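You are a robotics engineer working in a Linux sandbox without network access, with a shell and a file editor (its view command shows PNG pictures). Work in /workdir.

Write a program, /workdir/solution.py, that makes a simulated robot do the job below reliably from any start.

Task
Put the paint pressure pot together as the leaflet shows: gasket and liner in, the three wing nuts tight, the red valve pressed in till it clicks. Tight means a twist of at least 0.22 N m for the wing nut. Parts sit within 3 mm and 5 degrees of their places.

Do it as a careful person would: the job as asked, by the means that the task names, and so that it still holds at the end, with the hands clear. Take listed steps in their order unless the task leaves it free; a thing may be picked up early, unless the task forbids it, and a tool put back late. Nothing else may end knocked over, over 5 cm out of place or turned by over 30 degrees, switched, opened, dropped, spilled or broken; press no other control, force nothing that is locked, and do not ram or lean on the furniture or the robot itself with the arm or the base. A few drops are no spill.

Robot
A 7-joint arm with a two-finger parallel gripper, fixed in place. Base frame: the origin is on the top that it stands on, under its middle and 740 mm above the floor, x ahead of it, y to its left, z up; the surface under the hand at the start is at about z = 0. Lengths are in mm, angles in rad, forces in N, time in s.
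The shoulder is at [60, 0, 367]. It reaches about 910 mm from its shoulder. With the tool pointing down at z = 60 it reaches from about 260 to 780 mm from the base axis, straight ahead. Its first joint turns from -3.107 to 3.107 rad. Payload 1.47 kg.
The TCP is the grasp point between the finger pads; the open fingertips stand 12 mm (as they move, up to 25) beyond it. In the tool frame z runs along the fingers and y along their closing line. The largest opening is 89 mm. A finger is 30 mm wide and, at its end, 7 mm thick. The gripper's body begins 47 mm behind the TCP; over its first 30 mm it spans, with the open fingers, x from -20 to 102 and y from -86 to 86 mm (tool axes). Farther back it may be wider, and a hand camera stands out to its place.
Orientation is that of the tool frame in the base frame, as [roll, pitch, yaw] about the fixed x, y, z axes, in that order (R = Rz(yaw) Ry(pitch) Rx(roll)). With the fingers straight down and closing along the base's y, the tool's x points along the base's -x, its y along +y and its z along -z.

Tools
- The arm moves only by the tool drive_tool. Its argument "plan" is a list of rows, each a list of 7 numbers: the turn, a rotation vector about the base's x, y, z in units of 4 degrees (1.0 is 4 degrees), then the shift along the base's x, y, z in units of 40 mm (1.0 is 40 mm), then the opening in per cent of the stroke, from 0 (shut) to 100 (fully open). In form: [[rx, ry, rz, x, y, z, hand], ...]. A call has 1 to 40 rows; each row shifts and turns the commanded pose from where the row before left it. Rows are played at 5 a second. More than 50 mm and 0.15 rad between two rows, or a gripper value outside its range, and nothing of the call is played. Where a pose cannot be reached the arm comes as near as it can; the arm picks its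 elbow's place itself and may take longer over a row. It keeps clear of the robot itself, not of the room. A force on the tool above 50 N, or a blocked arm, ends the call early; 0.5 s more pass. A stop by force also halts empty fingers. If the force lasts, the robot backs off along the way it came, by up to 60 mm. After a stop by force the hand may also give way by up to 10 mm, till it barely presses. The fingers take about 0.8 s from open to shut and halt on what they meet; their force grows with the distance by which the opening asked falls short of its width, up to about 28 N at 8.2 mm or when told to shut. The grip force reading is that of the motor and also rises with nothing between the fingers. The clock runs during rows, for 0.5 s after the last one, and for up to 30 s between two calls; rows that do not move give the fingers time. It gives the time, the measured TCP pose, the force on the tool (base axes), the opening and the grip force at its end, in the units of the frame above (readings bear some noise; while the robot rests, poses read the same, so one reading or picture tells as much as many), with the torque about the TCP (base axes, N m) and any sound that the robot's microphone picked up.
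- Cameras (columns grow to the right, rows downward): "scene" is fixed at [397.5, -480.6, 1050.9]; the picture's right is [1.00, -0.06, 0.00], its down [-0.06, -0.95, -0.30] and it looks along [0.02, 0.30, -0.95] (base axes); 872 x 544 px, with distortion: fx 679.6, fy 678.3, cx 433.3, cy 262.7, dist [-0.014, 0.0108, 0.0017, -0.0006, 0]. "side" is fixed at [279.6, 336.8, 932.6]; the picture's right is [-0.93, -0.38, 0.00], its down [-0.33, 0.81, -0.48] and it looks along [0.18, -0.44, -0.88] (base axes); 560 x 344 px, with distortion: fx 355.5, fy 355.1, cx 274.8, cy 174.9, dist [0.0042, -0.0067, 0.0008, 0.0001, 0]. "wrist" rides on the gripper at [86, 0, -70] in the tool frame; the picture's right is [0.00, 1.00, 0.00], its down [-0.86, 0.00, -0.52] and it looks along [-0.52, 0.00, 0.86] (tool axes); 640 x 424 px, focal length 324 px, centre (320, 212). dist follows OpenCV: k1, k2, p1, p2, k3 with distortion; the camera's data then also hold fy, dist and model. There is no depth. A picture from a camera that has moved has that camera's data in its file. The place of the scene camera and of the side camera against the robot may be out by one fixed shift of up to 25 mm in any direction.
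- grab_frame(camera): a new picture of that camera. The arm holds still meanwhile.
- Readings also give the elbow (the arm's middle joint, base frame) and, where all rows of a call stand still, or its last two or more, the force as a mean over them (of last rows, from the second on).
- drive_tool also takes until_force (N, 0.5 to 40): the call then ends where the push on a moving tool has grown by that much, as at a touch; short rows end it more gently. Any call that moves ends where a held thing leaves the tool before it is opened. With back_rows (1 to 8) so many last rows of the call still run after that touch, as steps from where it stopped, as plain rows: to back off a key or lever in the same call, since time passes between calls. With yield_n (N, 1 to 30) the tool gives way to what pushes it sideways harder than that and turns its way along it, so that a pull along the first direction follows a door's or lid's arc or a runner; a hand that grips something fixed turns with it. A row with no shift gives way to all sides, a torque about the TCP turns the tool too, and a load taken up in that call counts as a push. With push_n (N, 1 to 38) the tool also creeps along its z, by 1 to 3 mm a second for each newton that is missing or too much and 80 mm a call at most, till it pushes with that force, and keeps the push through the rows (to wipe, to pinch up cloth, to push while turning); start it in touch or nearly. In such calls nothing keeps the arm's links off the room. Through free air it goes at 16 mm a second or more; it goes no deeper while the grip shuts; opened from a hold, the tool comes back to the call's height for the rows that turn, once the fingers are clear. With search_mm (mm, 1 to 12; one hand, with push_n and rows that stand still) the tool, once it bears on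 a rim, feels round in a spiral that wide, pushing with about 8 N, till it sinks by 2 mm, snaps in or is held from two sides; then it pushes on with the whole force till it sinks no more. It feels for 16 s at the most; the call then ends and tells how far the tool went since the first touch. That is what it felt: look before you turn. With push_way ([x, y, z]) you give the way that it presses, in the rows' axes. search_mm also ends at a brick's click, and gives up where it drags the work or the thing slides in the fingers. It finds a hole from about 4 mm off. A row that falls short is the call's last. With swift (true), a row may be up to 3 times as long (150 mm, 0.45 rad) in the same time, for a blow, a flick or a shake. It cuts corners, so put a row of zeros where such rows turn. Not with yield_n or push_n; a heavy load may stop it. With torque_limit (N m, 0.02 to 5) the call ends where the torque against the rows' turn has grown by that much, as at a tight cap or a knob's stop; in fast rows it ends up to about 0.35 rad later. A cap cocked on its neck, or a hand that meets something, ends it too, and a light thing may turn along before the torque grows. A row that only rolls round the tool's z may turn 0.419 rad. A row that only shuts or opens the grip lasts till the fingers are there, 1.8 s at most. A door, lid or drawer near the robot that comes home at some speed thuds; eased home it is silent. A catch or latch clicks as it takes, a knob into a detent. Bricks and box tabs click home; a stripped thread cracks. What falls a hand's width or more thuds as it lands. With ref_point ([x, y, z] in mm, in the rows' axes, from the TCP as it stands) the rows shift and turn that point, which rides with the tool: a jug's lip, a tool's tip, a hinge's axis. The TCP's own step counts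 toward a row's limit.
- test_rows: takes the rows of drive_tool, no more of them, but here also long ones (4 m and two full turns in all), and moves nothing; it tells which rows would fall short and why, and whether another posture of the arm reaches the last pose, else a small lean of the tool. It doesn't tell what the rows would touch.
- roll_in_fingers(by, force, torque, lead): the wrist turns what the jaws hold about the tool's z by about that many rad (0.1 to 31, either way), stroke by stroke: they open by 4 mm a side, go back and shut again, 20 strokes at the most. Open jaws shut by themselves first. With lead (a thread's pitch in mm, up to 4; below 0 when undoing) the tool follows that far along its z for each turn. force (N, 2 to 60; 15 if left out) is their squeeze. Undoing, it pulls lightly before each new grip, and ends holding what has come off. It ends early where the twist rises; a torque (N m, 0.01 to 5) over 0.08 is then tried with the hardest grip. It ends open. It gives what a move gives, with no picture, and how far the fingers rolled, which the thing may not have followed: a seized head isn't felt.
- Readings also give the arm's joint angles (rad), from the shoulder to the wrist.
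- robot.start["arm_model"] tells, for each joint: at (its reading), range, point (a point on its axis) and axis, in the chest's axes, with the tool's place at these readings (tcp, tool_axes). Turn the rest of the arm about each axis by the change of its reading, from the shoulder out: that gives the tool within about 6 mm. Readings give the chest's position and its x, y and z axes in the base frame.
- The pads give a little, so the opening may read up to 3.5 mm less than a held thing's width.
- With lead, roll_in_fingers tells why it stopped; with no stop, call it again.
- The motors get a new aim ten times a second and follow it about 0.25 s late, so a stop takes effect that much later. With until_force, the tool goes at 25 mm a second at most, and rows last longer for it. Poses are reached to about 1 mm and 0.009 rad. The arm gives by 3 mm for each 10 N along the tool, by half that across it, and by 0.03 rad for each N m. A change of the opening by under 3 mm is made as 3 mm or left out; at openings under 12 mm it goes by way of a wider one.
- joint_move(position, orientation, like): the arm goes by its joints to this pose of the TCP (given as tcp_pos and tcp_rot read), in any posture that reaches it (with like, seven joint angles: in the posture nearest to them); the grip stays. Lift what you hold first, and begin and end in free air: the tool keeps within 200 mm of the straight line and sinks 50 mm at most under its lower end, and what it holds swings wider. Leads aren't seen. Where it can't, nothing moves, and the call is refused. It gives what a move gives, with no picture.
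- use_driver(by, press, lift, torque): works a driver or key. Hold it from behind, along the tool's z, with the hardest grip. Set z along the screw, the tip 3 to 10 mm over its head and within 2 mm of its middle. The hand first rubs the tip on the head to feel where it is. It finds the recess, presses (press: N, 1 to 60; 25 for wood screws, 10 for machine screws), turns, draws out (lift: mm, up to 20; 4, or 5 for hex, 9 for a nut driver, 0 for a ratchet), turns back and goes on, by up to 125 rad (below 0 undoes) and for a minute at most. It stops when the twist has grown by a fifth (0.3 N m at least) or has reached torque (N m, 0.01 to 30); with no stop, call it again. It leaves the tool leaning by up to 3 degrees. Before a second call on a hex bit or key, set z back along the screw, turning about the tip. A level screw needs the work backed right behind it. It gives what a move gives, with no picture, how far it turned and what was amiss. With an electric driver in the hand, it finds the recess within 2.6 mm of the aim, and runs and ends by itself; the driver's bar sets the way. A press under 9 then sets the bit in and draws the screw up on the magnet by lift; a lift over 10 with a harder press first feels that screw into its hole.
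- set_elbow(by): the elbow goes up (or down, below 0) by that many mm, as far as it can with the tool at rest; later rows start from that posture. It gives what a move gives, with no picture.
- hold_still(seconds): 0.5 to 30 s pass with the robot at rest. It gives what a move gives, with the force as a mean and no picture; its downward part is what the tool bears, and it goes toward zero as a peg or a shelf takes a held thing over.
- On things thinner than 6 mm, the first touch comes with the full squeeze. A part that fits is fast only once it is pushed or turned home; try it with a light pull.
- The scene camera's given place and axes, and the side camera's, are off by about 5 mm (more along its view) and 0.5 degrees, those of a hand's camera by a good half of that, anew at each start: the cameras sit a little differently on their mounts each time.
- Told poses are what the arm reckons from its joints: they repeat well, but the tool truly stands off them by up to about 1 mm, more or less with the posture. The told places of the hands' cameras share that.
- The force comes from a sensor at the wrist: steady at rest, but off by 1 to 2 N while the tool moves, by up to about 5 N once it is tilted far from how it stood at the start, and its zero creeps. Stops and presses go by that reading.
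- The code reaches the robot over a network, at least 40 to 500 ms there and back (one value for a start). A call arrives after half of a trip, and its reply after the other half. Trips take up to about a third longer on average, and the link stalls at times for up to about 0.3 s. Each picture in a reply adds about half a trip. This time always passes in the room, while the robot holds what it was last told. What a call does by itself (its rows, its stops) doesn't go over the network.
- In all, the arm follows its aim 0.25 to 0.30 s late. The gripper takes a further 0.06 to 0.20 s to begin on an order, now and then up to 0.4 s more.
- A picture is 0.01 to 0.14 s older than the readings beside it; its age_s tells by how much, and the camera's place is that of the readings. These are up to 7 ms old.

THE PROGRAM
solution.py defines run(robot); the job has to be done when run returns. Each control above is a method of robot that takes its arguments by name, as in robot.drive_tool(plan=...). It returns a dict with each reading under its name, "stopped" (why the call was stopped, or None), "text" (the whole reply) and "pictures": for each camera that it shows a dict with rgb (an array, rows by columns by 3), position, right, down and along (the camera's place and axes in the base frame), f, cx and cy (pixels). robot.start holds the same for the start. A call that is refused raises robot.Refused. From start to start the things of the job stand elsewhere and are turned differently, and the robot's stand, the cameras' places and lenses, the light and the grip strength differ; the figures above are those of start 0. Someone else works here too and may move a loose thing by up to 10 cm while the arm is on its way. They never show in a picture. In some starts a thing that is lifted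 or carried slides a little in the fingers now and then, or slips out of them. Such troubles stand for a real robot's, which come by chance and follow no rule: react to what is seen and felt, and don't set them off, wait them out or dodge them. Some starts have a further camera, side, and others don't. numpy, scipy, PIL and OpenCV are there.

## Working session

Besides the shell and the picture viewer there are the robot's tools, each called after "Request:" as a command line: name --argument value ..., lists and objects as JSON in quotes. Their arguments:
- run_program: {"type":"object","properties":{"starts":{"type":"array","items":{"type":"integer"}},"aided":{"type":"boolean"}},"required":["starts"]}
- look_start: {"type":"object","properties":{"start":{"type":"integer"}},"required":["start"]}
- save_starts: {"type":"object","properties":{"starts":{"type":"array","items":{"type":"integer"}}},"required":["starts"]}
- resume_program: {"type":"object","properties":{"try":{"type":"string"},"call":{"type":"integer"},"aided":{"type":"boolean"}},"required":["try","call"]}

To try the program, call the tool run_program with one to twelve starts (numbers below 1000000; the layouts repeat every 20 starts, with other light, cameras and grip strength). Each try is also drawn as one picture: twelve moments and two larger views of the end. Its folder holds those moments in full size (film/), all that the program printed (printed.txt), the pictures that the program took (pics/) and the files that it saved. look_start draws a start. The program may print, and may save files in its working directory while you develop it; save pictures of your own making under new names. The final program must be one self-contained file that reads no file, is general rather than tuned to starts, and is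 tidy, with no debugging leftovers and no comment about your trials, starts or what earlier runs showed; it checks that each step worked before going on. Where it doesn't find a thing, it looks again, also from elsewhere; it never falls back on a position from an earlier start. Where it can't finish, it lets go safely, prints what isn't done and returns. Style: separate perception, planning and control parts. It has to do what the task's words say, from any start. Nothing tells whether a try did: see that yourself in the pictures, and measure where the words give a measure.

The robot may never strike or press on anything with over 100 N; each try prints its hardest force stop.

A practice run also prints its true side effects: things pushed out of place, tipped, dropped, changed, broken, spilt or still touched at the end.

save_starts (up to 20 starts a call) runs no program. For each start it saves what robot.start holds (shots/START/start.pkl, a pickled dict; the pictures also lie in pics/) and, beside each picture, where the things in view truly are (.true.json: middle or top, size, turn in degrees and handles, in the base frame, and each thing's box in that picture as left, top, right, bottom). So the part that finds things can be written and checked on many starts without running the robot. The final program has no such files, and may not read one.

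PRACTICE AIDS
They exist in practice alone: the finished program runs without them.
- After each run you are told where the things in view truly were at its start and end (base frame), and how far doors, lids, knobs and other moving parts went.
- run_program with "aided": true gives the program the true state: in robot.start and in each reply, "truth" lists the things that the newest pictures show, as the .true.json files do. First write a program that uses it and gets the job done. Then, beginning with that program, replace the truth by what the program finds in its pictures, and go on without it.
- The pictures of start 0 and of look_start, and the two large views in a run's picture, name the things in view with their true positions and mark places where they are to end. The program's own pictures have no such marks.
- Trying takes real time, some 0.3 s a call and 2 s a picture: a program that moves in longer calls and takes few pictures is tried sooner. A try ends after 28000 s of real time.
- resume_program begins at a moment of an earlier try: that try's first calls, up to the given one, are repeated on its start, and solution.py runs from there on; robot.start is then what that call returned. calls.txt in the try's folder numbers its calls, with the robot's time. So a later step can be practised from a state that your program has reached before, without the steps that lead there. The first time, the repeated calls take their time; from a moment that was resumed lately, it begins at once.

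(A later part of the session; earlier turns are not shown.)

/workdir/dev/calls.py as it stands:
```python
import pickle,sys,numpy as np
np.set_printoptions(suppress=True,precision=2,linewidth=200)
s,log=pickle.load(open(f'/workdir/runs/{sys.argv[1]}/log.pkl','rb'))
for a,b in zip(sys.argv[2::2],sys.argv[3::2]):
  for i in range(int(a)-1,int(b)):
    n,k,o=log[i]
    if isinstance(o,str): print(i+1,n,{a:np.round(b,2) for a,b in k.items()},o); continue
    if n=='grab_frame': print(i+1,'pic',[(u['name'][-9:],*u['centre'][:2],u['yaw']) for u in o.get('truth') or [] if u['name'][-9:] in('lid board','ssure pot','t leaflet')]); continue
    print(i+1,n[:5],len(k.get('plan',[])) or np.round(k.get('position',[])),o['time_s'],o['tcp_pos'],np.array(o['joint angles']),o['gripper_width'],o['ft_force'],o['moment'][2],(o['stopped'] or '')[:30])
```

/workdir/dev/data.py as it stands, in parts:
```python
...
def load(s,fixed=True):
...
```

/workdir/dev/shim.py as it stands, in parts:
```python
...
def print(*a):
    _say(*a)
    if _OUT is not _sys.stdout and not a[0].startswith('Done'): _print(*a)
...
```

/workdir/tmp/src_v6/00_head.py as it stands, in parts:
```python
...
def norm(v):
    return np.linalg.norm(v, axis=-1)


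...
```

```bash
cd /workdir && python3 dev/calls.py 040_start152 186 199; ls runs/040_start152; cat dev/replay.py; cat dev/shim.py
```

```text
186 pic [('ssure pot', 392.0, -53.0, 163.0), ('lid board', 629.0, -227.0, -45.0)]
187 drive 1 404.5 [466.5, -279.5, 99.2] [-0.52  0.44 -0.06  2.25 -0.58  0.36 -1.5 ] 54.7 [-0.5, 0.5, 0.2] 0.02 
188 joint [ 475. -266.   70.] 406.8 [475.0, -265.3, 70.0] [-0.34  0.58 -0.08  2.11 -0.94  0.62 -0.52] 54.7 [-0.4, 0.0, 0.1] 0.02 
189 pic [('ssure pot', 392.0, -53.0, 163.0), ('lid board', 629.0, -227.0, -45.0)]
190 drive 3 409.8 [467.3, -288.2, 31.7] [-0.35  0.7  -0.13  2.06 -1.01  0.54 -0.48] 54.7 [-0.3, 0.7, 0.2] 0.04 
191 drive 1 411.8 [467.2, -287.8, 32.0] [-0.35  0.7  -0.13  2.06 -1.01  0.55 -0.48] 37.2 [-0.6, 0.7, 0.3] 0.06 
192 drive 3 414.2 [467.4, -287.6, 74.4] [-0.37  0.58 -0.1   2.11 -0.95  0.6  -0.56] 37.2 [-0.2, 0.7, -0.5] 0.02 
193 joint [ 468. -288.  149.] 415.7 [467.6, -288.0, 150.0] [-0.39  0.38 -0.06  2.15 -0.84  0.72 -0.72] 37.2 [-0.4, 0.4, 0.2] 0.04 
194 joint [ 468. -288.  224.] 417.0 [468.2, -288.2, 224.4] [-0.39  0.22 -0.04  2.14 -0.73  0.86 -0.87] 37.2 [-0.6, 0.5, -0.2] 0.05 
195 joint [439. -98. 202.] 420.0 [439.6, -97.9, 201.5] [ 0.09  0.18  0.    2.29 -0.73  1.15  0.93] 37.2 [-0.6, 0.6, 0.0] 0.07 
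196 joint [355.  12. 216.] 422.7 [366.0, 3.2, 212.1] [ 0.54  0.1  -0.01  2.47 -0.75  1.35  2.55] 0.0 [-1.1, 1.5, 0.4] 0.14 the held thing left the tool; 
197 drive 1 424.0 [366.5, 1.7, 212.4] [ 0.54  0.09 -0.01  2.47 -0.75  1.35  2.55] 7.9 [-0.6, 0.6, 0.6] 0.07 
198 drive 3 425.3 [369.8, 36.6, 238.7] [ 0.58  0.09  0.03  2.38 -0.68  1.45  2.52] 7.9 [-0.9, 0.5, 0.5] 0.1 
199 joint [360. -11. 217.] 428.4 [360.0, -11.5, 216.5] [-0.04 -0.41  0.    2.79  0.    0.76  1.01] 7.9 [-0.6, 0.4, 0.1] 0.0 
calls.txt
film
film.png
log.pkl
pics
printed.txt
solution.py
trace.txt
"""python3 -i style helper: replay a run's log through that run's own solution.py up to a call; gives the namespace and job."""
import sys,pickle,glob,cv2,os,json
import numpy as np
class Stop(BaseException): pass
class Replay:
    class Refused(Exception): pass
    def __init__(s,run,upto=None):
        s.start,s.log=pickle.load(open(f'/workdir/runs/{run}/log.pkl','rb')); s.i=0; s.upto=upto or len(s.log)
        s.pics=[f for f in sorted(glob.glob(f'/workdir/runs/{run}/pics/*_wrist.png'),key=lambda f:(len(f),f))][1:]
    def __getattr__(s,name):
        def call(**k):
            if s.i>=s.upto: raise Stop
            n,a,o=s.log[s.i]; s.i+=1
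            if n!=name: print('DIVERGED at',s.i,n,name); raise Stop
            if isinstance(o,str): raise s.Refused(o)
            if n=='grab_frame': o['pictures']['wrist']['rgb']=cv2.imread(s.pics.pop(0))[:,:,::-1]
            return o
        return call
def replay(run,upto,source=None):
    import types
    m=types.ModuleType('sol'); sys.modules['sol']=m
    exec(compile(open(source or f'/workdir/runs/{run}/solution.py').read(),'sol','exec'),m.__dict__)
    jobs=[]; init=m.Job.__init__
    def i2(j,r): init(j,r); jobs.append(j)
    m.Job.__init__=i2
    try: m.run(Replay(run,upto))
    except Stop: pass
    return m,jobs[0]


# ---------------- development shim: logging, recording ----------------
import pickle as _pk, time as _tm, traceback as _tb, sys as _sys
np.set_printoptions(suppress=True, precision=1, linewidth=200)
_NAMES={'pressure pot':(POT,(0,0,68)),'black gasket':(GASKET,(0,0,2.6)),'cup':(LINER,(0,0,45.7)),'pot lid':(LID,(0,10,-8)),'nut':(NUT,(0,0,11.6)),'valve':(VALVE,(0,0,20)),'lid board':(LID_BOARD,(0,0,39)),'gasket board':(GASKET_BOARD,(0,0,8.7)),'leaflet':(LEAFLET,(0,0,133))}
class _Rec:
    def __init__(s, robot):
        s.r, s.start, s.Refused, s.log, s.truth, s.t, s.cpu = robot, robot.start, robot.Refused, [], [], 0, _tm.process_time()
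    def __getattr__(s, name):
        def call(**k):
            w = _tm.time()
            try: o = getattr(s.r, name)(**k)
            except s.Refused as e:
                s.log.append((name, k, str(e))); _say('REFUSED', name, e); raise
            s.log.append((name, k, {**o, 'wall': _tm.time() - w, 'pictures': {c: {a: b for a, b in p.items() if a != 'rgb'} for c, p in (o.get('pictures') or {}).items()}}))
            s.t = o.get('time_s', s.t)
            if name == 'grab_frame': s.truth = o.get('truth') or []
            else:
                ex = [l[:170] for l in o['text'].split('\n') if l.split(':')[0] not in ('time_s','tcp_pos','tcp_rot','ft_force','moment','gripper_width','grip_force','joint angles','elbow','chest position','chest axes','mean force','truth') and not l.startswith('joints allow') and 'as much as was asked' not in l and 'stops so far' not in l and 'torque grew' not in l and l.strip()]
                if ex: _say('  !', name, ex)
            return o
        return call
_R = None
_T0 = _tm.time()
_OUT = _sys.stdout
_print = print
def _say(*a): _print('[%d %.0fs c%.0f w%.0f]' % (len(_R.log), _R.t, _tm.process_time() - _R.cpu, _tm.time() - _T0), *a, flush=True, file=_OUT)
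def print(*a):
    _say(*a)
    if _OUT is not _sys.stdout and not a[0].startswith('Done'): _print(*a)
def _desc(t, P=None):
    P = t.pose if P is None else P; s = '%s %s T%.1f Y%.0f s%.2f' % (t.model.name, P[:3, 3], tilt(P) / DEG, np.arctan2(P[1, 0], P[0, 0]) / DEG, t.support)
    c = [(apply(P @ spin(k * 2 * np.pi / 3 * (m is LID)), off) - u['centre'], u) for u in _R.truth for n, (m, off) in _NAMES.items() if m is t.model and u['name'].endswith(n) for k in range(3)]
    if c: e, u = min(c, key=lambda c: norm(c[0])); s += ' | err %s T%s Y%s' % (e, u['tilt'], u['yaw'])
    return s
def _wrap(owner, name, after):
    f = getattr(owner, name) if not isinstance(owner, dict) else owner[name]
    def g(*a, **k):
        r = f(*a, **k); m = after(r, *a, **k)
        if m: _say(name, m)
        return r
    owner.__setitem__(name, g) if isinstance(owner, dict) else setattr(owner, name, g)
def _tr(r, p, part, t, *a): return 'NONE' if r is None else 'w%.0f cost %.2f lean %.0f/%.0f tipz %.1f lift %s goal %s' % (r.handle.width, r.cost, lean_of(t.pose @ r.grasp) / DEG, lean_of(r.goal @ r.grasp) / DEG, apply(r.grasp, EZ * fingertip(r.handle.width))[2], r.lift, r.goal[:3, 3])
_wrap(Job, 'survey', lambda r, j: 'cam %s %s\n   ' % (j.driver.camera.error[:3, 3], rotvec(j.driver.camera.error[:3, :3]) / DEG) + '\n   '.join(_desc(t).split('|')[0] for t in j.bench.fixtures[1:] + [j.bench.pot] + j.bench.loose))
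_wrap(Bench, 'place', lambda r, b, t, v: '%dv ' % len(v) + _desc(t))
_wrap(Bench, 'place_pot', lambda r, b, v, **k: (not r or _VERBOSE) and '%s %dv ' % (r, len(v)) + _desc(b.pot))
_wrap(Bench, 'still_there', lambda r, *a: not r and 'NO')
_wrap(Planner, 'to_seat', _tr); _wrap(Planner, 'to_mat', _tr)
_wrap(globals(), 'see_in_hand', lambda r, v, m, h: 'd %s r %s w%.1f ' % (r.middle - apply(h, m.middle), rotvec(r.pose[:3, :3] @ h[:3, :3].T) / DEG, v.opening) + _desc(r, v.tool @ r.pose))
_wrap(Job, 'take', lambda r, j, *a: 'w %.1f f %.1f' % (j.driver.width, j.driver.reading['grip_force']))
_wrap(Driver, 'move', lambda r, d, t, step=20, **k: (not r or gap(d.tool, t)[0] > 2) and '%s left %s F %s' % (r, (d.tool - t)[:3, 3], d.reading['ft_force']))
_tw = []
_wrap(Driver, 'roll', lambda r, d, *a, **k: _tw.append('%.2f%s%.2f' % (d.joints[6], ':' if r else '!', d.twist)))
def _tight(r, j, *a): m = ' '.join(_tw); _tw.clear(); return m
_wrap(Job, 'tighten', _tight)
_wrap(Job, 'reach_nut', lambda r, j, n: _tw.append('(%.2f:%.2f)' % (j.driver.joints[6], j.driver.twist)))
_VERBOSE = True
_run = run
def run(robot):
    global _R, _OUT
    if type(robot).__name__ != 'Replay': _OUT = open('trace.txt', 'w')
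    _R = _Rec(robot)
    try: _run(_R)
    except Exception: print(_tb.format_exc())
    _say('end')
    if type(robot).__name__ != 'Replay': _pk.dump(({k: v for k, v in robot.start.items() if k != 'pictures'}, _R.log), open('log.pkl', 'wb'))
```

```bash
cd /workdir && cat src/20_see.py
```

```text
# ======================================================================================
# Perception
# ======================================================================================

DIRECTIONS = 8
FAINT, POSSIBLE, LIKELY, SURE, CERTAIN = 0.3, 0.42, 0.52, 0.62, 0.72
MAT_TINT = np.float32([-0.21, -0.12])
FREE = (30, 30, 30, 0.5, 0.5, 0.5)
LEVEL = (30, 30, 0.05, 1e-4, 1e-4, 0.5)
UPRIGHT = (30, 30, 30, 1e-4, 1e-4, 0.5)
IN_FINGERS = (0.5, 0.3, 0.7, 0.03, 0.1, 0.1)
BY_ITS_WALL = (3, 0.6, 5, 0.1, 0.1, 0.1)
BENCH = ((20, 960), (-800, 700))
LOW_LIFTS, HIGH_LIFTS = (0, 9, 18), (92, 101, 110, 119, 128)
STRAY, MAT_CELL = 140, 10


class Camera:
    """What is learnt about the hand camera: the error of its told place, and the mat's colour in it."""

    def __init__(self):
        self.error, self.mat = np.eye(4), None

    def learn_mat(self, views):
        tints = np.vstack([view.tint[::4, ::4].reshape(-1, 2) for view in views])
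        self.mat = np.median(tints[(tints[:, 0] < -0.08) & (tints[:, 1] < 0.05)], 0)


class View:
    """One picture of the hand camera."""

    def __init__(self, picture, camera, tool, opening):
        axes = Rotation.from_matrix(np.c_[picture["right"], picture["down"], picture["along"]]).as_matrix()
        self.told, self.camera, self.tool, self.opening = pose(picture["position"], axes), camera, tool, opening
        self.focal, self.centre = picture["f"], np.array([picture["cx"], picture["cy"]]) - 0.5
        self.image = cv2.GaussianBlur(picture["rgb"].astype(np.float32), (0, 0), 0.7)
        self.size = np.array(self.image.shape[1::-1])

    @property
    def frame(self):
        return self.told @ self.camera.error

    @property
    def eye(self):
        return self.frame[:3, 3]

    @property
    def tint(self):
        """Red and blue against green, as logarithms."""
        logs = np.log(self.image + 8)
        return logs[..., ::2] - logs[..., 1:2]

    def project(self, points):
        local = apply(inverse(self.frame), points)
        depth = np.maximum(local[..., 2], 10)
        return local[..., :2] * (self.focal / depth)[..., None] + self.centre, depth

    def shows(self, point, radius=0):
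        pixel, depth = self.project(point)
        return depth > radius + 10 and np.all(np.abs(pixel - self.centre) < self.size / 2 + radius * self.focal / depth)

    def colours(self):
        """For each colour, the pixels that may be of it."""
        red, blue = np.moveaxis(self.tint - self.camera.mat + MAT_TINT, -1, 0)
        light = self.image[..., 1]
        neutral = (np.abs(red + 0.025) < 0.1) & (np.abs(blue + 0.02) < 0.1)
        kinds = {MAT: np.hypot(red - MAT_TINT[0], blue - MAT_TINT[1]) < 0.07,
                 WOOD: (np.abs(red - 0.24) < 0.14) & (np.abs(blue + 0.4) < 0.26),
                 BLUE: (red < -0.05) & (blue > 0.04),
                 RED: (red > 0.3) & (red + blue > 0.2),
                 BRASS: (red < 0.7) & (blue < -0.35 - np.maximum(red, 0)),
                 GREY: neutral | (light > 240),
                 BLACK: neutral & (light < 0.9 * np.median(light[::4, ::4]))}
        inked = (cv2.morphologyEx(light, cv2.MORPH_BLACKHAT, np.ones((7, 7))) > 0.15 * light + 5).astype(np.float32)
        kinds[PRINT] = (kinds[GREY] | kinds[BLUE]) & (cv2.blur(inked, (41, 41)) > 0.02)
        return np.dstack([kinds[colour] for colour in sorted(kinds)])

    def misfit(self):
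        """Per pixel, the distance (quarter pixels) from an edge of each direction, then 0 or 255 for each colour."""
        dx, dy = (cv2.Sobel(self.image, -1, *order, scale=1 / 8) for order in ((1, 0), (0, 1)))
        xx, yy, xy = (cv2.GaussianBlur((a * b).sum(-1), (3, 3), 0.6) for a, b in ((dx, dx), (dy, dy), (dx, dy)))
        strength, across = np.sqrt(np.hypot(xx - yy, 2 * xy)), np.arctan2(2 * xy, xx - yy) / 2
        floor = 1.2 + 2.5 * np.median(strength[::3, ::3])
        ridge = cv2.Canny(*((32 * strength * part(across)).astype(np.int16) for part in (np.cos, np.sin)),
                          32 * floor, 48 * floor, L2gradient=True) > 0
        strength, across = strength[ridge], across[ridge]
        planes, cross = [], cv2.getStructuringElement(cv2.MORPH_CROSS, (3, 3))
        for i in range(DIRECTIONS):
            off = np.abs(wrap(across - i * np.pi / DIRECTIONS, np.pi))
            plane = np.full(ridge.shape, 255, np.uint8)
            plane[ridge] = np.where(off < 22 * DEG, np.clip(6 - 2 * strength / floor, 0, 4), 255)
            for _ in range(24):
                plane = cv2.min(plane, cv2.min(cv2.add(cv2.erode(plane, cross), 4), cv2.add(cv2.erode(plane, None), 6)))
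            planes.append(plane)
        return np.dstack(planes + [np.where(self.colours, 0, 255).astype(np.uint8)])

    def cover(self, things):
        """Per pixel, the depth behind which these things or the fingers hide whatever is there."""
        depths = np.full(self.size[::-1], 1e6, np.float32)
        for thing in things:
            skin = apply(thing.pose, thing.model.skin)
            pixels, depth = self.project(skin[(skin[:, 2] > 10) | (thing.model.skin_colours != WOOD)])
            inside = np.all((pixels >= 0) & (pixels <= self.size - 1), 1) & (depth > 40)
            if inside.any():
                dots, (x, y) = np.full_like(depths, 1e6), np.rint(pixels[inside]).astype(int).T
                np.minimum.at(dots, (y, x), depth[inside] + 2 * thing.model.step)
                width = int(0.75 * thing.model.step * self.focal / np.percentile(depth[inside], 10) + 1)
                depths = np.minimum(depths, cv2.erode(dots, np.ones((2 * width + 1,) * 2, np.uint8)))
        for box in finger_boxes(self.opening):
            corners = grid(*box)
            for part in (corners, corners[4:]):
                pixels, depth = self.project(apply(self.tool, part))
                mask = cv2.fillConvexPoly(np.zeros(depths.shape, np.uint8), cv2.convexHull(pixels.astype(np.int32)), 1)
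                np.minimum(depths, depth.max(), out=depths, where=cv2.dilate(mask, None, iterations=3) > 0)
        return depths

    def depths_of_level(self, height):
        """Per pixel, the depth at which its ray comes down to that height."""
        x, y = ((np.arange(size) - centre) / self.focal for size, centre in zip(self.size, self.centre))
        right, down, along, above = self.frame[2]
        return (height - above) / np.minimum(right * x + down * y[:, None] + along, -0.01)

    def unhidden(self, cover, pixels, depth):
        x, y = np.moveaxis(np.clip(np.rint(pixels), 0, self.size - 1).astype(int), -1, 0)
        return np.all((pixels > 3) & (pixels < self.size - 4), -1) & (depth < cover[y, x])

    def normals(self, points, tangents):
        along = unit(self.project(points + 0.1 * tangents)[0] - self.project(points)[0])
        return along[..., ::-1] * [1, -1]

    def nearest_edges(self, pixels, normals, reach):
        """How far along each normal the likeliest edge lies, and a weight for it."""
        steps, profile = np.arange(-reach - 1, reach + 1.01, 0.5), 0
        line = (pixels[:, None] + steps[:, None] * normals[:, None]).astype(np.float32)
        for aside in (-0.7, 0.7):
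            beside = line + (aside * normals[:, None, ::-1] * [1, -1]).astype(np.float32)
            profile = profile + cv2.remap(self.image, beside, None, cv2.INTER_CUBIC, borderMode=cv2.BORDER_REPLICATE)
        slope, steps = norm(profile[:, 2:] - profile[:, :-2]) / 2, steps[2:-2]
        before, here, after = slope[:, :-2], slope[:, 1:-1], slope[:, 2:]
        merit = ((here >= before) & (here > after) & (here > 4)) * np.sqrt(here) * np.exp(-1.5 * (steps / reach) ** 2)
        best = np.arange(len(pixels)), merit.argmax(1)
        before, here, after = before[best], here[best], after[best]
        offsets = steps[best[1]] + 0.25 * (before - after) / np.minimum(before - 2 * here + after, -1e-6)
        return offsets * (merit[best] > 0), np.minimum(1, here / 15) * (merit[best] > 0)


def around(point, span):
    """A square region, as ranges of x and y."""
    return [(centre - span, centre + span) for centre in point[:2]]


def direction_planes(normals):
    return np.rint(np.arctan2(normals[..., 1], normals[..., 0]) * DIRECTIONS / np.pi).astype(int) % DIRECTIONS


class Finder:
    """Fits models to a set of views in which some other things are already known."""

    def __init__(self, views, known):
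        self.views, self.known = [(view, view.cover(known)) for view in views], known

    def _showing(self, model, middle):
        return [(view, cover) for view, cover in self.views if view.shows(middle, model.radius / 3)]

    @staticmethod
    def _edges(model, frame, view, cover):
        index = model.visible_edges(apply(inverse(frame), view.eye))
        return index[view.unhidden(cover, *view.project(apply(frame, model.points[index])))]

    @staticmethod
    def _true_coloured(model, frame, view, normals):
        """Which faces show their own colour, rather than mirror the bench."""
        sight, normals = unit(apply(frame, model.middle) - view.eye), normals @ frame[:3, :3].T
        facing = normals @ sight
        return (facing < 0) & (sight[2] - 2 * facing * normals[:, 2] > -0.2) | (not model.shiny)

    def support(self, model, frame):
        """The share of the model's edges and colours that the views bear out at this pose."""
        found, sought = np.zeros(2), np.array([10.0, 2.0])
        for view, cover in self._showing(model, apply(frame, model.middle)):
            index = self._edges(model, frame, view, cover)
            points = apply(frame, model.points[index])
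            x, y = np.rint(view.project(points)[0]).astype(int).T
            planes = direction_planes(view.normals(points, model.tangents[index] @ frame[:3, :3].T))
            edges = np.clip(1.5 - view.misfit[y, x, planes] / 8, 0, 1)
            left, right = (self._true_coloured(model, frame, view, side[index]) for side in (model.left, model.right))
            weights = np.where(left | right, 1, 0.3)
            index = model.visible_skin(apply(inverse(frame), view.eye))
            index = index[self._true_coloured(model, frame, view, model.skin_normals[index])]
            pixels, depth = view.project(apply(frame, model.skin[index]))
            seen = view.unhidden(cover, pixels, depth)
            x, y = np.rint(pixels[seen]).astype(int).T
            colours = view.colours[y, x, model.skin_colours[index[seen]]]
            found += edges @ weights, colours.sum()
            sought += weights.sum(), len(colours)
        edges, colours = found / sought
        return edges * min(1.0, 0.4 + colours)

    def refine(self, model, start, reach, slack=FREE, axes=(EX, EY, EZ), calibrate=False):
        """Draws the model's edges onto the pictures' from up to `reach` mm off.

        `slack` is how far the pose may shift along the axes and turn about them. With `calibrate`, the camera's
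        error is fitted too.
        """
        frame, views = start, self._showing(model, apply(start, model.middle))
        spreads, axes = np.r_[slack, np.repeat([4, 0.008], 3) * (1 if calibrate else 1e-5)], np.kron(np.eye(4), axes)
        stiffness = axes.T @ np.diag(4 / spreads ** 2) @ axes
        for turn, share in enumerate((1, 1, 0.7, 0.5, 0.3, 0.15, 0, 0)):
            if turn % 3 == 0:
                samples = [self._edges(model, frame, view, cover) for view, cover in views]
            rows = [self._equations(model, frame, view, index, share * reach)
                    for (view, _), index in zip(views, samples) if len(index)]
            if not rows:
                return Thing(model, start)
            rows, camera, middle = np.vstack(rows), views[0][0].camera, apply(frame, model.middle)
            jacobian, (offsets, weights, scales), change = rows[:, :12], rows[:, 12:].T, np.zeros(12)
            strayed = np.r_[middle - apply(start, model.middle), rotvec(frame[:3, :3] @ start[:3, :3].T),
                            calibrate * camera.error[:3, 3], calibrate * rotvec(camera.error[:3, :3])]
            for _ in range(4):
                weighted = jacobian.T * weights / (1 + ((offsets - jacobian @ change) / scales) ** 2)
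                change = np.linalg.solve(weighted @ jacobian + stiffness, weighted @ offsets - stiffness @ strayed)
            frame = shifted(turned(frame, rot(change[3:6]), middle), change[:3])
            if calibrate:
                camera.error = camera.error @ pose(change[6:9], rot(change[9:]))
        return Thing(model, frame, self.support(model, frame))

    @staticmethod
    def _equations(model, frame, view, index, reach):
        """Per edge sample: its motion across the edge with the pose and with the camera, offset, weight, scale."""
        points = apply(frame, model.points[index])
        pixels, depth = view.project(points)
        normals = view.normals(points, model.tangents[index] @ frame[:3, :3].T)
        reach = np.clip(np.rint(reach * view.focal / depth.mean()), 2, 16)
        offsets, weights = view.nearest_edges(pixels, normals, reach)
        local = apply(inverse(view.frame), points)
        pull = np.c_[normals, -np.sum(normals * local[:, :2], 1) / depth] * (view.focal / depth)[:, None]
        shift = pull @ view.frame[:3, :3].T
        return np.c_[shift, np.cross(points - apply(frame, model.middle), shift), -pull, -np.cross(local, pull),
                     offsets, weights, np.full(len(index), reach / 4)]

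    def _colour_peaks(self, model, region, height, count):
        """The places in a region (x and y ranges) where the views agree on a patch of the model's colour."""
        axes = [np.arange(low, high, model.patch / 4) for low, high in region]
        places = grid(*axes, [height])
        total, weight = np.zeros(len(places)), np.full(len(places), 0.5)
        for view, cover in self.views:
            pixels, depth = view.project(places)
            seen = np.flatnonzero(np.all((pixels > 0) & (pixels < view.size), 1))
            free, shares = cover > view.depths_of_level(height), []
            sums = cv2.integral(np.dstack([view.colours[..., model.colour] & free, free]).astype(np.uint8))
            for scale in (1.1, 2.4):
                half = (scale * model.patch * view.focal / depth[seen])[:, None]
                (x0, y0), (x1, y1) = (np.clip(pixels[seen] + 1 + d, 0, view.size).astype(int).T for d in (-half, half))
                shares.append((sums[y1, x1] - sums[y0, x1] - sums[y1, x0] + sums[y0, x0]) / (2 * half) ** 2)
            (inner, open_inner), (outer, open_outer) = shares[0].T, shares[1].T
            excess = inner / (open_inner + 0.05) - 1.5 * outer / (open_outer + 0.05)
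            total[seen] += open_inner * np.sqrt(np.maximum(excess, 0))
            weight[seen] += open_inner
        merit = (total / weight).reshape(len(axes[0]), -1)
        peaks = np.flatnonzero((merit == ndimage.maximum_filter(merit, 9)) & (merit > 0.08))
        return places[peaks[np.argsort(-merit.ravel()[peaks])][:count]] * [1, 1, 0]

    def evidence(self, model, frames, shifts, tolerance):
        """How strongly the views speak for each of the poses (columns) under each of the shifts (rows)."""
        total, middles = np.zeros((len(shifts), len(frames))), frames[:, :3] @ np.r_[model.middle, 1]
        middle, axes = middles.mean(0), frames[:, :3, :3].transpose(0, 2, 1)
        for view, cover in self._showing(model, middle):
            directions = np.rint(4 * unit(np.einsum("nij,nj->ni", axes, view.eye - middles))).astype(int)
            samples = np.array([model.template(tuple(d)) for d in directions.tolist()])
            points = samples[..., :3] @ axes + frames[:, None, :3, 3]
            planes = direction_planes(view.normals(points, samples[..., 3:6] @ axes))
            planes[:, EDGE_SAMPLES:] = DIRECTIONS + samples[:, EDGE_SAMPLES:, 6]
            pixel, depth = view.project(middle)
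            pixels = np.clip(np.rint(view.project(points)[0]), -200, view.size + 200).astype(int)
            moves = np.clip(np.rint(view.project(middle + shifts)[0] - pixel), -200, 200).astype(int)
            low, high = pixels.min((0, 1)) + moves.min(0), pixels.max((0, 1)) + moves.max(0) + 1
            (x0, y0), (x1, y1) = np.clip(low, 0, view.size), np.clip(high, 0, view.size)
            if x0 == x1 or y0 == y1:
                continue
            worth = 100 * np.clip(1 - np.arange(256) / 4 / min(1.5 + tolerance * view.focal / depth, 24), 0, 1) - 25
            table = np.zeros((*(high - low)[::-1], view.misfit.shape[2]), np.int8)
            table[y0 - low[1]:y1 - low[1], x0 - low[0]:x1 - low[0]] = (
                cv2.LUT(view.misfit[y0:y1, x0:x1], worth.astype(np.int8)) * (cover[y0:y1, x0:x1, None] > depth))
            strides = np.array([1, table.shape[1]]) * table.shape[2]
            index = (pixels - low) @ strides + planes
            for row, move in zip(total, moves @ strides):
                found = table.take(index + move)
                row += found[:, :-RIM_SAMPLES].sum(1, dtype=np.int16) - found[:, -RIM_SAMPLES:].sum(1, dtype=np.int16)
        return total

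    def _guesses(self, model, frames, span, lifts, count):
        """The best few unlike poses among these, each tried at the lifts and shifted sideways by up to `span`."""
        aside = np.linspace(-span, span, 13)
        frames, shifts = shifted(frames, EZ * np.mean(lifts)), grid(aside, aside, lifts - np.mean(lifts))
        evidence, guesses = self.evidence(model, frames, shifts, span / 4), []
        evidence = np.c_[evidence.max(0), shifts[evidence.argmax(0)]]
        frames[:, :3, 3] += evidence[:, 1:]
        while len(frames) and len(guesses) < count:
            best = evidence[:, 0].argmax()
            guesses.append((evidence[best, 0], frames[best]))
            unlike = mismatch(model, frames, frames[best]) > 0.35 * model.radius
            frames, evidence = frames[unlike], evidence[unlike]
        return guesses

    def find(self, model, region, lifts=(0,), tilts=(0,), peaks=0, wanted=1):
        """Distinct fits of the model in a region, the best first; its lowest point is at about one of the lifts.

        It is sought at so many patches of its colour, or with no number given, all over the region.
        """
        resting = np.array([model.resting(r) for r in model.rotations(tilts, (10 if len(tilts) == 1 else 17) * DEG)])
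        if peaks:
            height = np.median(lifts) + np.median(resting[:, 2] @ np.r_[model.patch_middle, 1])
            regions = [around(peak, 0.5 * model.radius) for peak in self._colour_peaks(model, region, height, peaks)]
        else:
            regions = [region]
        tile, guesses = min(model.radius, 160), []
        for area in regions:
            places = grid(*(low + (high - low) * fractions(high - low, tile) for low, high in area), [0])
            local = [guess for place in places
                     for guess in self._guesses(model, pose(place) @ resting, 0.6 * tile, lifts, 6)]
            local.sort(key=lambda guess: -guess[0])
            guesses += [(evidence * 0.9 ** rank, frame) for rank, (evidence, frame) in enumerate(local)]
        fits, slack = [], FREE if len(model.tilts) else LEVEL
        for _, guess in sorted(guesses, key=lambda guess: -guess[0])[:8 * wanted]:
            middle, sure = apply(guess, model.middle), [fit for fit in fits if fit.support > SURE]
            if len(sure) < wanted and all(norm(middle - fit.middle) > model.radius for fit in sure):
                nearby = pose(middle * [1, 1, 0]) @ resting
                nearby = nearby[turn_between(model, nearby, guess) < 22 * DEG]
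                (_, guess), = self._guesses(model, nearby, 0.25 * tile, lifts, 1)
                fit = self.refine(model, guess, tile / 7, slack)
                fits += [] if self._clashes(fit) else [fit]
        return distinct(fits)

    def polish(self, fit):
        """A last, fine fit; it is taken as upright where the views bear that out about as well."""
        fit = self.refine(fit.model, fit.pose, 1)
        if tilt(fit.pose) > 35 * DEG:
            return fit
        upright = self.refine(fit.model, turned(fit.pose, swing(fit.pose[:3, 2], EZ), fit.middle), 2, UPRIGHT)
        return upright if tilt(fit.pose) * fit.model.radius < 1 or upright.support > fit.support - 0.01 else fit

    def _clashes(self, fit):
        core = apply(fit.pose, fit.model.skin - 0.5 * fit.model.step * fit.model.skin_normals)
        return any(np.mean(thing.distance(core) < 0) > 0.3 for thing in self.known)


def credit(fit):
    """Support, less a little for tilt: of two poses that look alike, the upright one is likelier."""
    return fit.support - 0.03 * tilt(fit.pose)


def best_of(fits):
    return max(fits, key=credit)


def distinct(fits):
    """The fits, best first, less those that overlap a better one."""
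    fits = sorted(fits, key=credit, reverse=True)
    return [fit for i, fit in enumerate(fits) if all(norm(fit.middle - f.middle) > fit.model.radius for f in fits[:i])]


def turn_between(model, frames, frame):
    """The angle between each of some poses and another one, given the model's symmetry."""
    r = frame[:3, :3].T @ frames[..., :3, :3]
    twist = np.arctan2(r[..., 1, 0] - r[..., 0, 1], r[..., 0, 0] + r[..., 1, 1])
    return np.hypot(np.arccos(np.clip(r[..., 2, 2], -1, 1)), wrap(twist, model.period) if model.period else 0)


def mismatch(model, frames, frame):
    """About how far the model's outline at each of some poses lies from that at another one."""
    shift = norm((frames - frame) @ np.r_[model.middle, 1])
    return np.hypot(shift, 0.7 * model.radius * turn_between(model, frames, frame))
```

```bash
cd /workdir && cat > dev/slipstat.py <<'E'
import glob,re,collections
st=collections.defaultdict(lambda:[0,0])
for f in sorted(glob.glob('runs/0[2-4]*/trace.txt')):
    seq=[]
    for l in open(f):
        m=re.search(r'(to_seat|to_mat) w(\d+) cost \S+ lean (\S+) tipz (\S+)',l)
        p=re.search(r'place \dv (\w+)',l)
        if p: name=p.group(1)
        if m: seq.append([name+m.group(2),m.group(3),''])
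        if 'slipped' in l and seq: seq[-1][2]='SLIP'
    for a,b,c in seq: st[a][0]+=1; st[a][1]+=bool(c)
    if any(c or a=='nut37' for a,b,c in seq): print(f[5:17],' '.join(a+('('+b+')' if a=='nut37' else '')+('!' if c else '') for a,b,c in seq))
print(dict(st))
E
python3 dev/slipstat.py
```

```text
021_start55/ gasket18 liner58 lid26 wing18! wing37 wing18 wing18 wing18 valve20 valve20! valve20
025_start63/ gasket18 liner58 lid26 wing18 wing18 wing18 wing18 wing18! wing37 wing18 wing18 wing18
025_start67/ gasket18 liner58 lid26!
025_start72/ gasket18 liner58 lid7 lid26! lid26! lid26 wing18 wing18 wing18 valve20! valve20 valve20 valve20
025_start77/ gasket18 liner58 liner58 lid26 wing18! wing18 wing18! wing37! wing4 wing37 valve20! valve20!
026_start63/ gasket18 liner58 lid26 wing18 wing18 wing18 wing18 valve20 valve20! valve20 valve20 valve20 valve20 valve20 valve20! valve20
026_start77/ gasket18! gasket18 liner58 lid26 wing18 wing18 wing37 valve20! valve20 valve20 valve20 valve20 valve20 valve20 valve20 valve20!
027_start63/ gasket18 liner58 lid26 wing18 wing18 wing18! wing22 wing22! wing37 wing18 valve20
027_start77/ gasket18 liner58 lid26 wing18 wing18 wing37 valve20! valve20
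027_start81/ gasket18 liner58 lid26 lid21 lid21 lid21 lid21 lid26 wing18 wing18 wing18! wing18 wing18 wing18 valve20
028_start100 gasket18 liner58 lid26! lid26 wing18 wing18! wing18 wing18 wing4 valve20
028_start102 gasket18! gasket18 liner58 lid26 wing18 wing18 wing18 valve20
028_start108 gasket18 liner58! liner58 liner58 lid26 wing18 wing18 wing18 valve20
039_start132 gasket18 liner58 lid7 lid7 lid26 wing18 wing18 wing18 valve20! valve20
039_start137 gasket18! gasket18 liner58 lid26 wing18 wing18 wing37 valve20
040_start151 gasket18 liner58 lid26 wing18 wing18! wing37 wing18 valve20
040_start152 gasket18 liner58 lid7 lid26 wing18! wing37! wing18 wing18
040_start155 gasket18 liner58! lid26 wing18! wing18 wing18 wing18 wing18 valve20
040_start156 gasket18 liner58 lid21 lid26 wing18 wing18 wing18 wing18 wing18 wing18 wing18 wing18 wing37! wing37 valve20
{'gasket18': [83, 3], 'liner58': [78, 2], 'lid26': [87, 4], 'wing18': [228, 10], 'valve20': [164, 10], 'wing37': [34, 3], 'wing4': [5, 0], 'lid7': [5, 0], 'wing22': [2, 1], 'lid21': [5, 0]}
```

View /workdir/runs/040_start152/film.png

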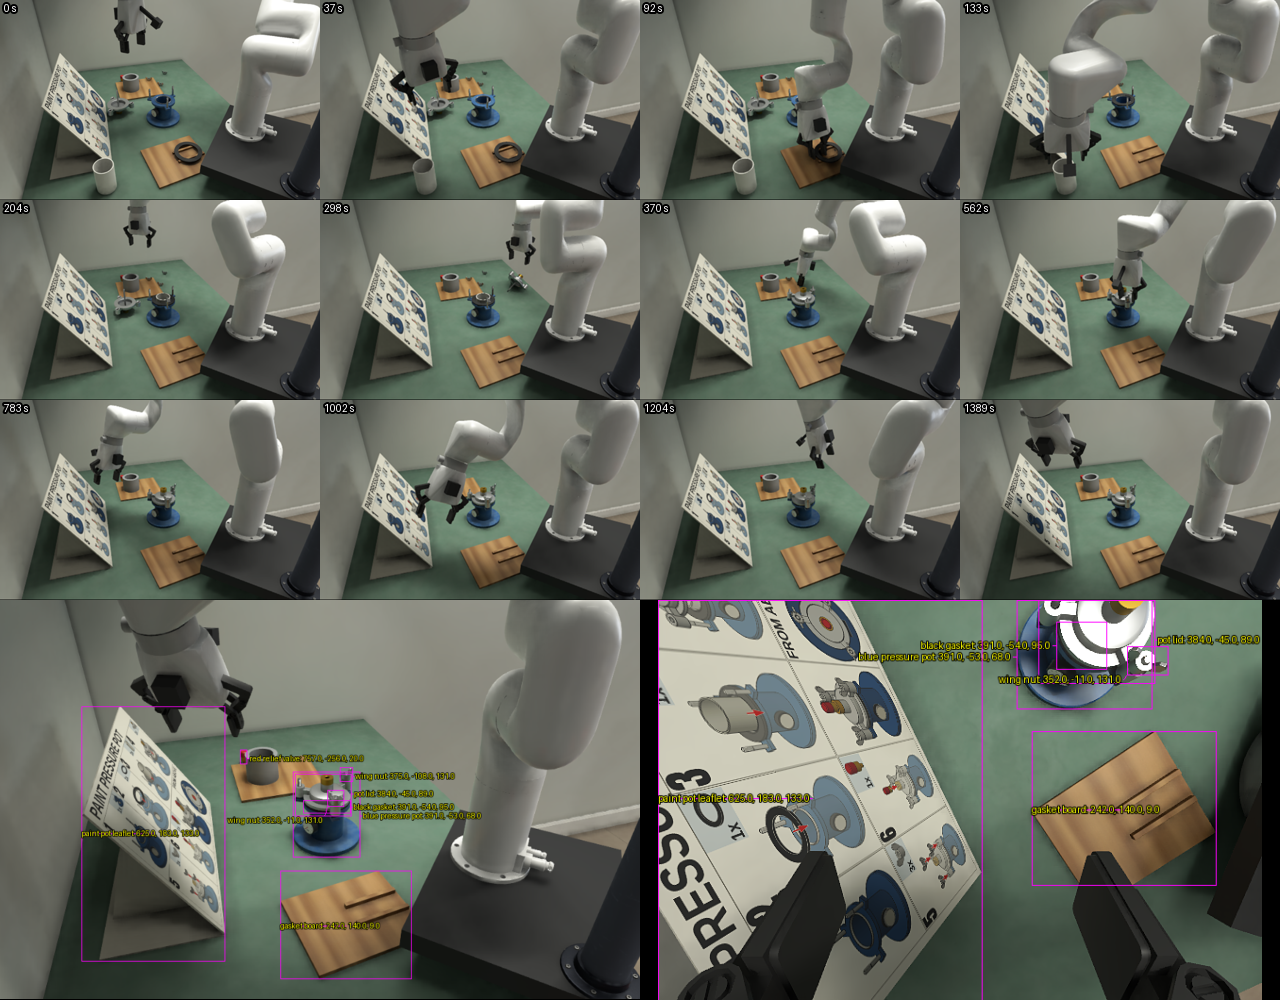

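```bash
cd /workdir && cat > dev/slipstat2.py <<'E'
import glob,re,pickle,os,numpy as np
np.set_printoptions(suppress=True,precision=0)
for f in sorted(glob.glob('runs/0[1-4]*/trace.txt')):
    L=open(f).read().split('\n')
    if not any('slipped' in l for l in L) or not os.path.exists(f.replace('trace.txt','log.pkl')): continue
    st,log=pickle.load(open(f.replace('trace.txt','log.pkl'),'rb'))
    for i,l in enumerate(L):
        m=re.search(r'(to_seat|to_mat) w(\d+) cost \S+ lean (\S+) tipz (\S+)',l)
        if m: w=m.group(2)+' '+m.group(3)
        m=re.search(r'^\[(\d+) .*the (.*) slipped',l)
        if m:
            c=int(m.group(1)); k=c-1
            while isinstance(log[k][2],str) or 'tcp_pos' not in log[k][2]: k-=1
            o=log[k][2]; p=np.array(o['tcp_pos']); q=None
            for l2 in L[i:]:
                n=re.search(r'place \dv %s \[(.*?)\] T(\S+) Y\S+ s(\S+)'%m.group(2),l2)
                if n and float(n.group(3))>0.55: q=np.array(n.group(1).split(),float); break
            ws=[round(x[2]['gripper_width'],1) for x in log[k-4:k+1] if not isinstance(x[2],str) and 'gripper_width' in x[2]]
            print(f[5:17],m.group(2),w,log[k][0],p,q,None if q is None else round(np.linalg.norm((p-q)[:2])),ws,o.get('heard'))
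E
python3 dev/slipstat2.py
```

```text
021_start55/ wing nut 18 0/0 joint_move [449. -29. 248.] [ 409. -129.    9.] 108 [36.0, 17.2, 17.2, 17.2, 0.0] thud
021_start55/ valve 20 0/0 drive_tool [ 369. -348.   89.] [ 369. -348.    0.] 1 [38.0, 38.0, 20.1, 0.0] None
025_start63/ wing nut 18 0/0 joint_move [521. -94. 206.] [ 505. -143.    9.] 52 [16.7, 16.7, 0.0] None
025_start67/ lid 26 30/70 drive_tool [809. 298. 351.] [620. 390.  76.] 210 [25.5, 25.5, 25.5, 0.0] thud
025_start72/ lid 26 27/30 drive_tool [ 278. -341.  115.] [ 313. -303.   40.] 51 [44.0, 44.0, 26.0, 0.0] None
025_start72/ lid 26 35/20 drive_tool [ 283. -330.  114.] [ 317. -310.   40.] 39 [44.0, 44.0, 44.0, 26.0, 0.0] None
025_start72/ valve 20 10/10 joint_move [448. -70. 225.] [465. -73.  23.] 18 [20.0, 20.0, 20.0, 20.0, 0.0] thud
025_start77/ wing nut 18 0/0 drive_tool [ 623. -326.   78.] [ 622. -327.    8.] 1 [36.0, 36.0, 17.2, 0.0] None
025_start77/ wing nut 18 0/0 joint_move [ 553. -304.   77.] [ 543. -321.    9.] 20 [35.5, 17.2, 14.4, 0.0] None
025_start77/ wing nut 37 39/50 joint_move [ 486. -229.  229.] [ 545. -156.    0.] 94 [54.8, 37.2, 37.2, 37.2, 0.0] thud
025_start77/ valve 20 0/0 joint_move [ 590. -140.  225.] [534.  75.  11.] 222 [37.9, 19.9, 19.9, 19.9, 0.0] thud
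025_start77/ valve 20 41/50 joint_move [500.  62. 147.] [-86. 619.  22.] 808 [37.6, 19.9, 19.9, 0.0] None
026_start63/ valve 20 10/82 joint_move [ 406. -340.  171.] [ 159. -293.   10.] 252 [37.2, 19.6, 19.6, 19.6, 0.0] thud
026_start63/ valve 20 60/32 drive_tool [ 440. -176.  167.] [ 386. -144.   11.] 63 [20.0, 20.0, 20.0, 0.0] thud, thud
026_start77/ gasket 18 10/10 drive_tool [204. 177. 106.] [187. 151.  17.] 31 [35.5, 35.5, 17.2, 0.0] None
026_start77/ valve 20 0/0 joint_move [496.   7. 195.] [474.   7.   8.] 23 [19.6, 19.6, 19.6, 0.0] thud
026_start77/ valve 20 50/37 joint_move [398.  19. 187.] None None [19.9, 19.9, 19.9, 0.0] thud, thud
027_start63/ wing nut 18 0/0 joint_move [437. -85. 190.] [530. -82.   9.] 93 [36.1, 17.2, 17.2, 16.7, 0.0] thud
027_start63/ wing nut 22 21/21 drive_tool [521. -93.  60.] [531. -58.   0.] 36 [39.6, 39.6, 39.6, 22.9, 0.0] None
027_start77/ valve 20 0/0 drive_tool [ 726. -126.   89.] [ 726. -126.    0.] 1 [37.9, 37.9, 19.9, 0.0] None
027_start81/ wing nut 18 10/10 drive_tool [264. -38.  59.] [269. -41.   0.] 6 [35.6, 35.6, 17.2, 0.0] None
028_start100 lid 26 0/0 joint_move [ 695. -252.  269.] [ 699. -263.   78.] 12 [44.0, 25.7, 25.7, 0.0] thud
028_start100 wing nut 18 20/20 joint_move [ 666. -297.  199.] [ 681. -309.    8.] 20 [35.6, 17.3, 17.3, 17.3, 0.0] thud
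028_start102 gasket 18 10/10 drive_tool [147. 314. 149.] [164. 341.  14.] 32 [34.8, 34.8, 16.8, 5.2] None
028_start108 liner 58 11/0 joint_move [337. 212. 258.] [234. 616.  29.] 417 [75.6, 57.2, 57.2, 57.2, 50.4] thud
039_start132 valve 20 10/10 joint_move [471. -82. 221.] [619.  34.  10.] 188 [20.0, 20.0, 19.6, 19.6, 0.0] thud
039_start137 gasket 18 20/20 drive_tool [201. 180.  92.] [209. 146.  17.] 35 [35.5, 35.5, 16.6, 0.0] None
040_start151 wing nut 18 20/20 joint_move [655. 434. 180.] [711. 473.   0.] 68 [35.6, 17.2, 17.2, 0.0] thud
040_start152 wing nut 18 10/10 joint_move [ 540. -315.   75.] [ 462. -303.    9.] 79 [35.5, 17.3, 11.3, 0.0] None
040_start152 wing nut 37 31/60 joint_move [366.   3. 212.] [ 624. -326.    8.] 418 [37.2, 37.2, 37.2, 37.2, 0.0] thud
040_start155 liner 58 0/0 drive_tool [338.  65. 131.] [338.  64.  18.] 1 [57.1, 56.4, 56.4, 51.7] None
040_start155 wing nut 18 10/10 drive_tool [ 512. -195.   65.] [ 511. -199.    8.] 4 [36.4, 36.4, 17.2, 0.0] None
040_start156 wing nut 37 41/41 joint_move [184. 247. 274.] [465.  65.  14.] 335 [37.2, 37.2, 36.7, 36.7, 0.3] thud
```

```bash
cd /workdir && cp solution.py tmp/test_040.py && sed -n 183,200p runs/040_start152/calls.txt | cut -c1-200; python3 dev/calls.py 040_start156 376 388
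cat > dev/mkrep.py <<'E'
"""Writes a solution.py that repeats logged calls a..b of a run, with the shutting order changed."""
import sys,pickle
run,a,b,sq=sys.argv[1],int(sys.argv[2]),int(sys.argv[3]),float(sys.argv[4])
st,log=pickle.load(open(f'/workdir/runs/{run}/log.pkl','rb'))
calls=[]
for n,k,o in log[a-1:b]:
    if n=='grab_frame' or isinstance(o,str): continue
    if n=='drive_tool': k={**k,'plan':[r[:6]+[r[6] or sq/0.89] for r in k['plan']]}
    calls.append((n,k))
open('/workdir/solution.py','w').write(f'''CALLS={calls!r}
def run(robot):
    for n,k in CALLS:
        o=getattr(robot,n)(**k); print(n,o['time_s'],o['tcp_pos'],o['gripper_width'],o['grip_force'],o.get('heard'),o['stopped'])
        if o['stopped'] and 'left' in o['stopped']: break
    o=robot.hold_still(seconds=4); print(o.get('heard'))
    raise SystemExit
''')
E
python3 dev/mkrep.py 040_start152 191 196 32
python3 - <<'E'
import glob,pickle,os
for f in sorted(glob.glob('/workdir/runs/0*/log.pkl')):
    st,log=pickle.load(open(f,'rb')); prev=None; shut=False
    for i,(n,k,o) in enumerate(log):
        if isinstance(o,str) or 'gripper_width' not in o: continue
        was=shut
        if n=='drive_tool': shut=k['plan'][-1][6]==0
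        w=o['gripper_width']
        if was and shut and prev and 33<prev<40 and w<30 and w>3: print(f,i+1,n,prev,w)
        prev=w
E
```

```text
183 391.8 s grab_frame
184 397.0 s joint_move
185 397.2 s grab_frame
186 404.5 s drive_tool
187 406.8 s joint_move
188 406.9 s grab_frame
189 409.8 s drive_tool
190 411.8 s drive_tool
191 414.2 s drive_tool
192 415.7 s joint_move
193 417.0 s joint_move
194 420.0 s joint_move
195 422.7 s joint_move
196 424.0 s drive_tool
197 425.3 s drive_tool
198 428.4 s joint_move
199 430.2 s drive_tool
200 430.4 s grab_frame
376 pic [('ssure pot', 390.0, -128.0, -80.0), ('lid board', 555.0, -361.0, -49.0)]
377 drive 1 771.8 [684.0, -395.6, 98.7] [-0.61  1.07  0.04  1.13  0.05  0.68 -2.51] 54.7 [-0.7, 0.3, 0.4] 0.02 
378 joint [ 704. -363.   65.] 777.2 [704.0, -363.0, 65.2] [-0.3   1.2  -0.13  1.09 -0.85  0.75  1.56] 54.7 [-0.6, 0.1, 0.7] 0.07 
379 pic [('ssure pot', 390.0, -128.0, -80.0), ('lid board', 555.0, -361.0, -49.0)]
380 drive 3 779.9 [706.3, -392.8, 32.2] [-0.35  1.36 -0.13  0.89 -0.82  0.75  1.5 ] 54.7 [-0.4, 0.3, 0.1] 0.05 
381 drive 1 781.6 [706.3, -392.6, 32.0] [-0.35  1.36 -0.13  0.89 -0.82  0.75  1.5 ] 37.2 [-0.5, 0.3, 0.3] 0.05 
382 drive 3 783.8 [706.2, -392.8, 73.9] [-0.34  1.24 -0.13  0.99 -0.81  0.76  1.48] 37.2 [-0.8, 0.3, 0.2] 0.09 
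383 joint [ 706. -394.  174.] 785.8 [706.0, -393.9, 174.1] [-0.34  1.02 -0.12  1.1  -0.77  0.84  1.38] 37.2 [-0.7, 0.5, 0.0] 0.07 
384 joint [ 706. -394.  274.] 786.7 [705.2, -393.3, 273.9] [-0.34  0.88 -0.1   1.08 -0.71  0.96  1.25] 36.7 [-1.0, 0.5, 0.0] 0.1 
385 joint [566. 192. 308.] 789.3 [565.9, 190.6, 307.7] [ 0.61  0.26 -0.02  1.86 -0.69  1.14  1.7 ] 36.7 [-0.7, 0.4, 0.2] 0.06 
386 joint [183. 247. 274.] 791.3 [183.8, 246.9, 274.2] [ 1.52 -0.37  0.09  2.65 -0.63  1.3   2.14] 0.3 [-0.7, 0.4, 0.2] 0.02 the held thing left the tool; 
387 drive 1 793.3 [183.2, 247.5, 274.3] [ 1.52 -0.37  0.09  2.65 -0.63  1.3   2.14] 8.0 [-0.8, 0.4, 0.5] 0.02 
388 drive 3 794.5 [155.4, 261.2, 308.2] [ 1.55 -0.37  0.15  2.54 -0.55  1.42  2.12] 8.0 [-0.5, 0.2, 0.3] 0.03 
/workdir/runs/020_start12/log.pkl 376 drive_tool 36.0 29.4
/workdir/runs/025_start76/log.pkl 232 drive_tool 35.5 16.7
```

Request:
resume_program --try "040_start152" --call 189 --aided true

```text
start 152: the program ran to its end; ended at 423 s after 7 calls; force stops 0; side effects: none; picture: runs/041_start152/film.png
truly, at the start (base frame, mm): blue pressure pot middle [392.0, -53.0, 68.0], turned 163.0 degrees; black gasket middle [214.0, 104.0, 20.0], turned -38.0 degrees; white liner cup middle [380.0, 336.0, 46.0], turned 117.0 degrees; pot lid middle [585.0, 12.0, 58.0], turned -177.0 degrees; red relief valve middle [757.0, -256.0, 20.0], turned -146.0 degrees; wing nut middle [591.0, -458.0, 12.0], turned -6.0 degrees; wing nut middle [544.0, -315.0, 12.0], turned 2.0 degrees; wing nut middle [623.0, -327.0, 20.0], turned 21.0 degrees; paint pot leaflet middle [625.0, 183.0, 133.0], turned -47.0 degrees; gasket board middle [242.0, 140.0, 9.0], turned -38.0 degrees
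truly, at the end (base frame, mm): blue pressure pot middle [392.0, -53.0, 68.0], turned 163.0 degrees; black gasket middle [392.0, -54.0, 95.0], turned -8.0 degrees; white liner cup middle [393.0, -54.0, 64.0], turned 91.0 degrees; pot lid middle [386.0, -46.0, 89.0], turned 43.0 degrees; wing nut middle [591.0, -458.0, 12.0], turned -6.0 degrees; wing nut middle [514.0, -319.0, 8.0], turned -67.0 degrees; wing nut middle [623.0, -327.0, 20.0], turned 21.0 degrees; gasket board middle [242.0, 140.0, 9.0], turned -38.0 degrees; paint pot leaflet middle [625.0, 183.0, 133.0], turned -47.0 degrees; lid board middle [629.0, -227.0, 39.0], turned -45.0 degrees
drive_tool 407.8 [467.9, -287.5, 32.3] 31.9 0.0 None None
drive_tool 410.3 [466.5, -287.9, 74.2] 31.9 0.0 None None
joint_move 411.4 [467.6, -288.1, 149.3] 31.9 0.1 None None
joint_move 412.7 [468.0, -288.7, 223.9] 31.9 0.1 None None
joint_move 415.6 [439.5, -97.6, 201.7] 31.9 0.1 None None
joint_move 418.6 [354.0, 12.6, 216.2] 31.9 0.1 None None
None
```

```bash
cd /workdir && python3 dev/mkrep.py 040_start152 191 196 0
```

```text
(no output)
```

Request:
resume_program --try "040_start152" --call 189 --aided true

```text
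start 152: the program ran to its end; ended at 424 s after 7 calls; force stops 0; side effects: none; picture: runs/042_start152/film.png
truly, at the start (base frame, mm): blue pressure pot middle [392.0, -53.0, 68.0], turned 163.0 degrees; black gasket middle [214.0, 104.0, 20.0], turned -38.0 degrees; white liner cup middle [380.0, 336.0, 46.0], turned 117.0 degrees; pot lid middle [585.0, 12.0, 58.0], turned -177.0 degrees; red relief valve middle [757.0, -256.0, 20.0], turned -146.0 degrees; wing nut middle [591.0, -458.0, 12.0], turned -6.0 degrees; wing nut middle [544.0, -315.0, 12.0], turned 2.0 degrees; wing nut middle [623.0, -327.0, 20.0], turned 21.0 degrees; paint pot leaflet middle [625.0, 183.0, 133.0], turned -47.0 degrees; gasket board middle [242.0, 140.0, 9.0], turned -38.0 degrees
truly, at the end (base frame, mm): blue pressure pot middle [392.0, -53.0, 68.0], turned 163.0 degrees; black gasket middle [392.0, -54.0, 95.0], turned -8.0 degrees; pot lid middle [386.0, -46.0, 89.0], turned 43.0 degrees; wing nut middle [591.0, -458.0, 12.0], turned -6.0 degrees; wing nut middle [514.0, -319.0, 8.0], turned -67.0 degrees; wing nut middle [623.0, -327.0, 20.0], turned 21.0 degrees; gasket board middle [242.0, 140.0, 9.0], turned -38.0 degrees; paint pot leaflet middle [625.0, 183.0, 133.0], turned -47.0 degrees; lid board middle [629.0, -227.0, 39.0], turned -45.0 degrees
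drive_tool 408.0 [467.8, -287.4, 32.3] 0.0 21.1 None None
drive_tool 410.5 [466.7, -287.7, 74.1] 0.0 21.1 None None
joint_move 411.7 [467.6, -287.6, 149.5] 0.0 20.7 None None
joint_move 412.8 [467.8, -287.7, 224.2] 0.0 20.8 None None
joint_move 415.8 [439.3, -97.8, 201.6] 0.0 21.5 None None
joint_move 418.7 [354.6, 12.8, 216.3] 0.0 20.9 None None
None
```

```bash
cd /workdir && sed -n 378,382p runs/040_start156/calls.txt; python3 dev/mkrep.py 040_start156 381 386 0
```

```text
378 777.2 s joint_move
379 777.3 s grab_frame
380 779.9 s drive_tool
381 781.6 s drive_tool
382 783.8 s drive_tool
```

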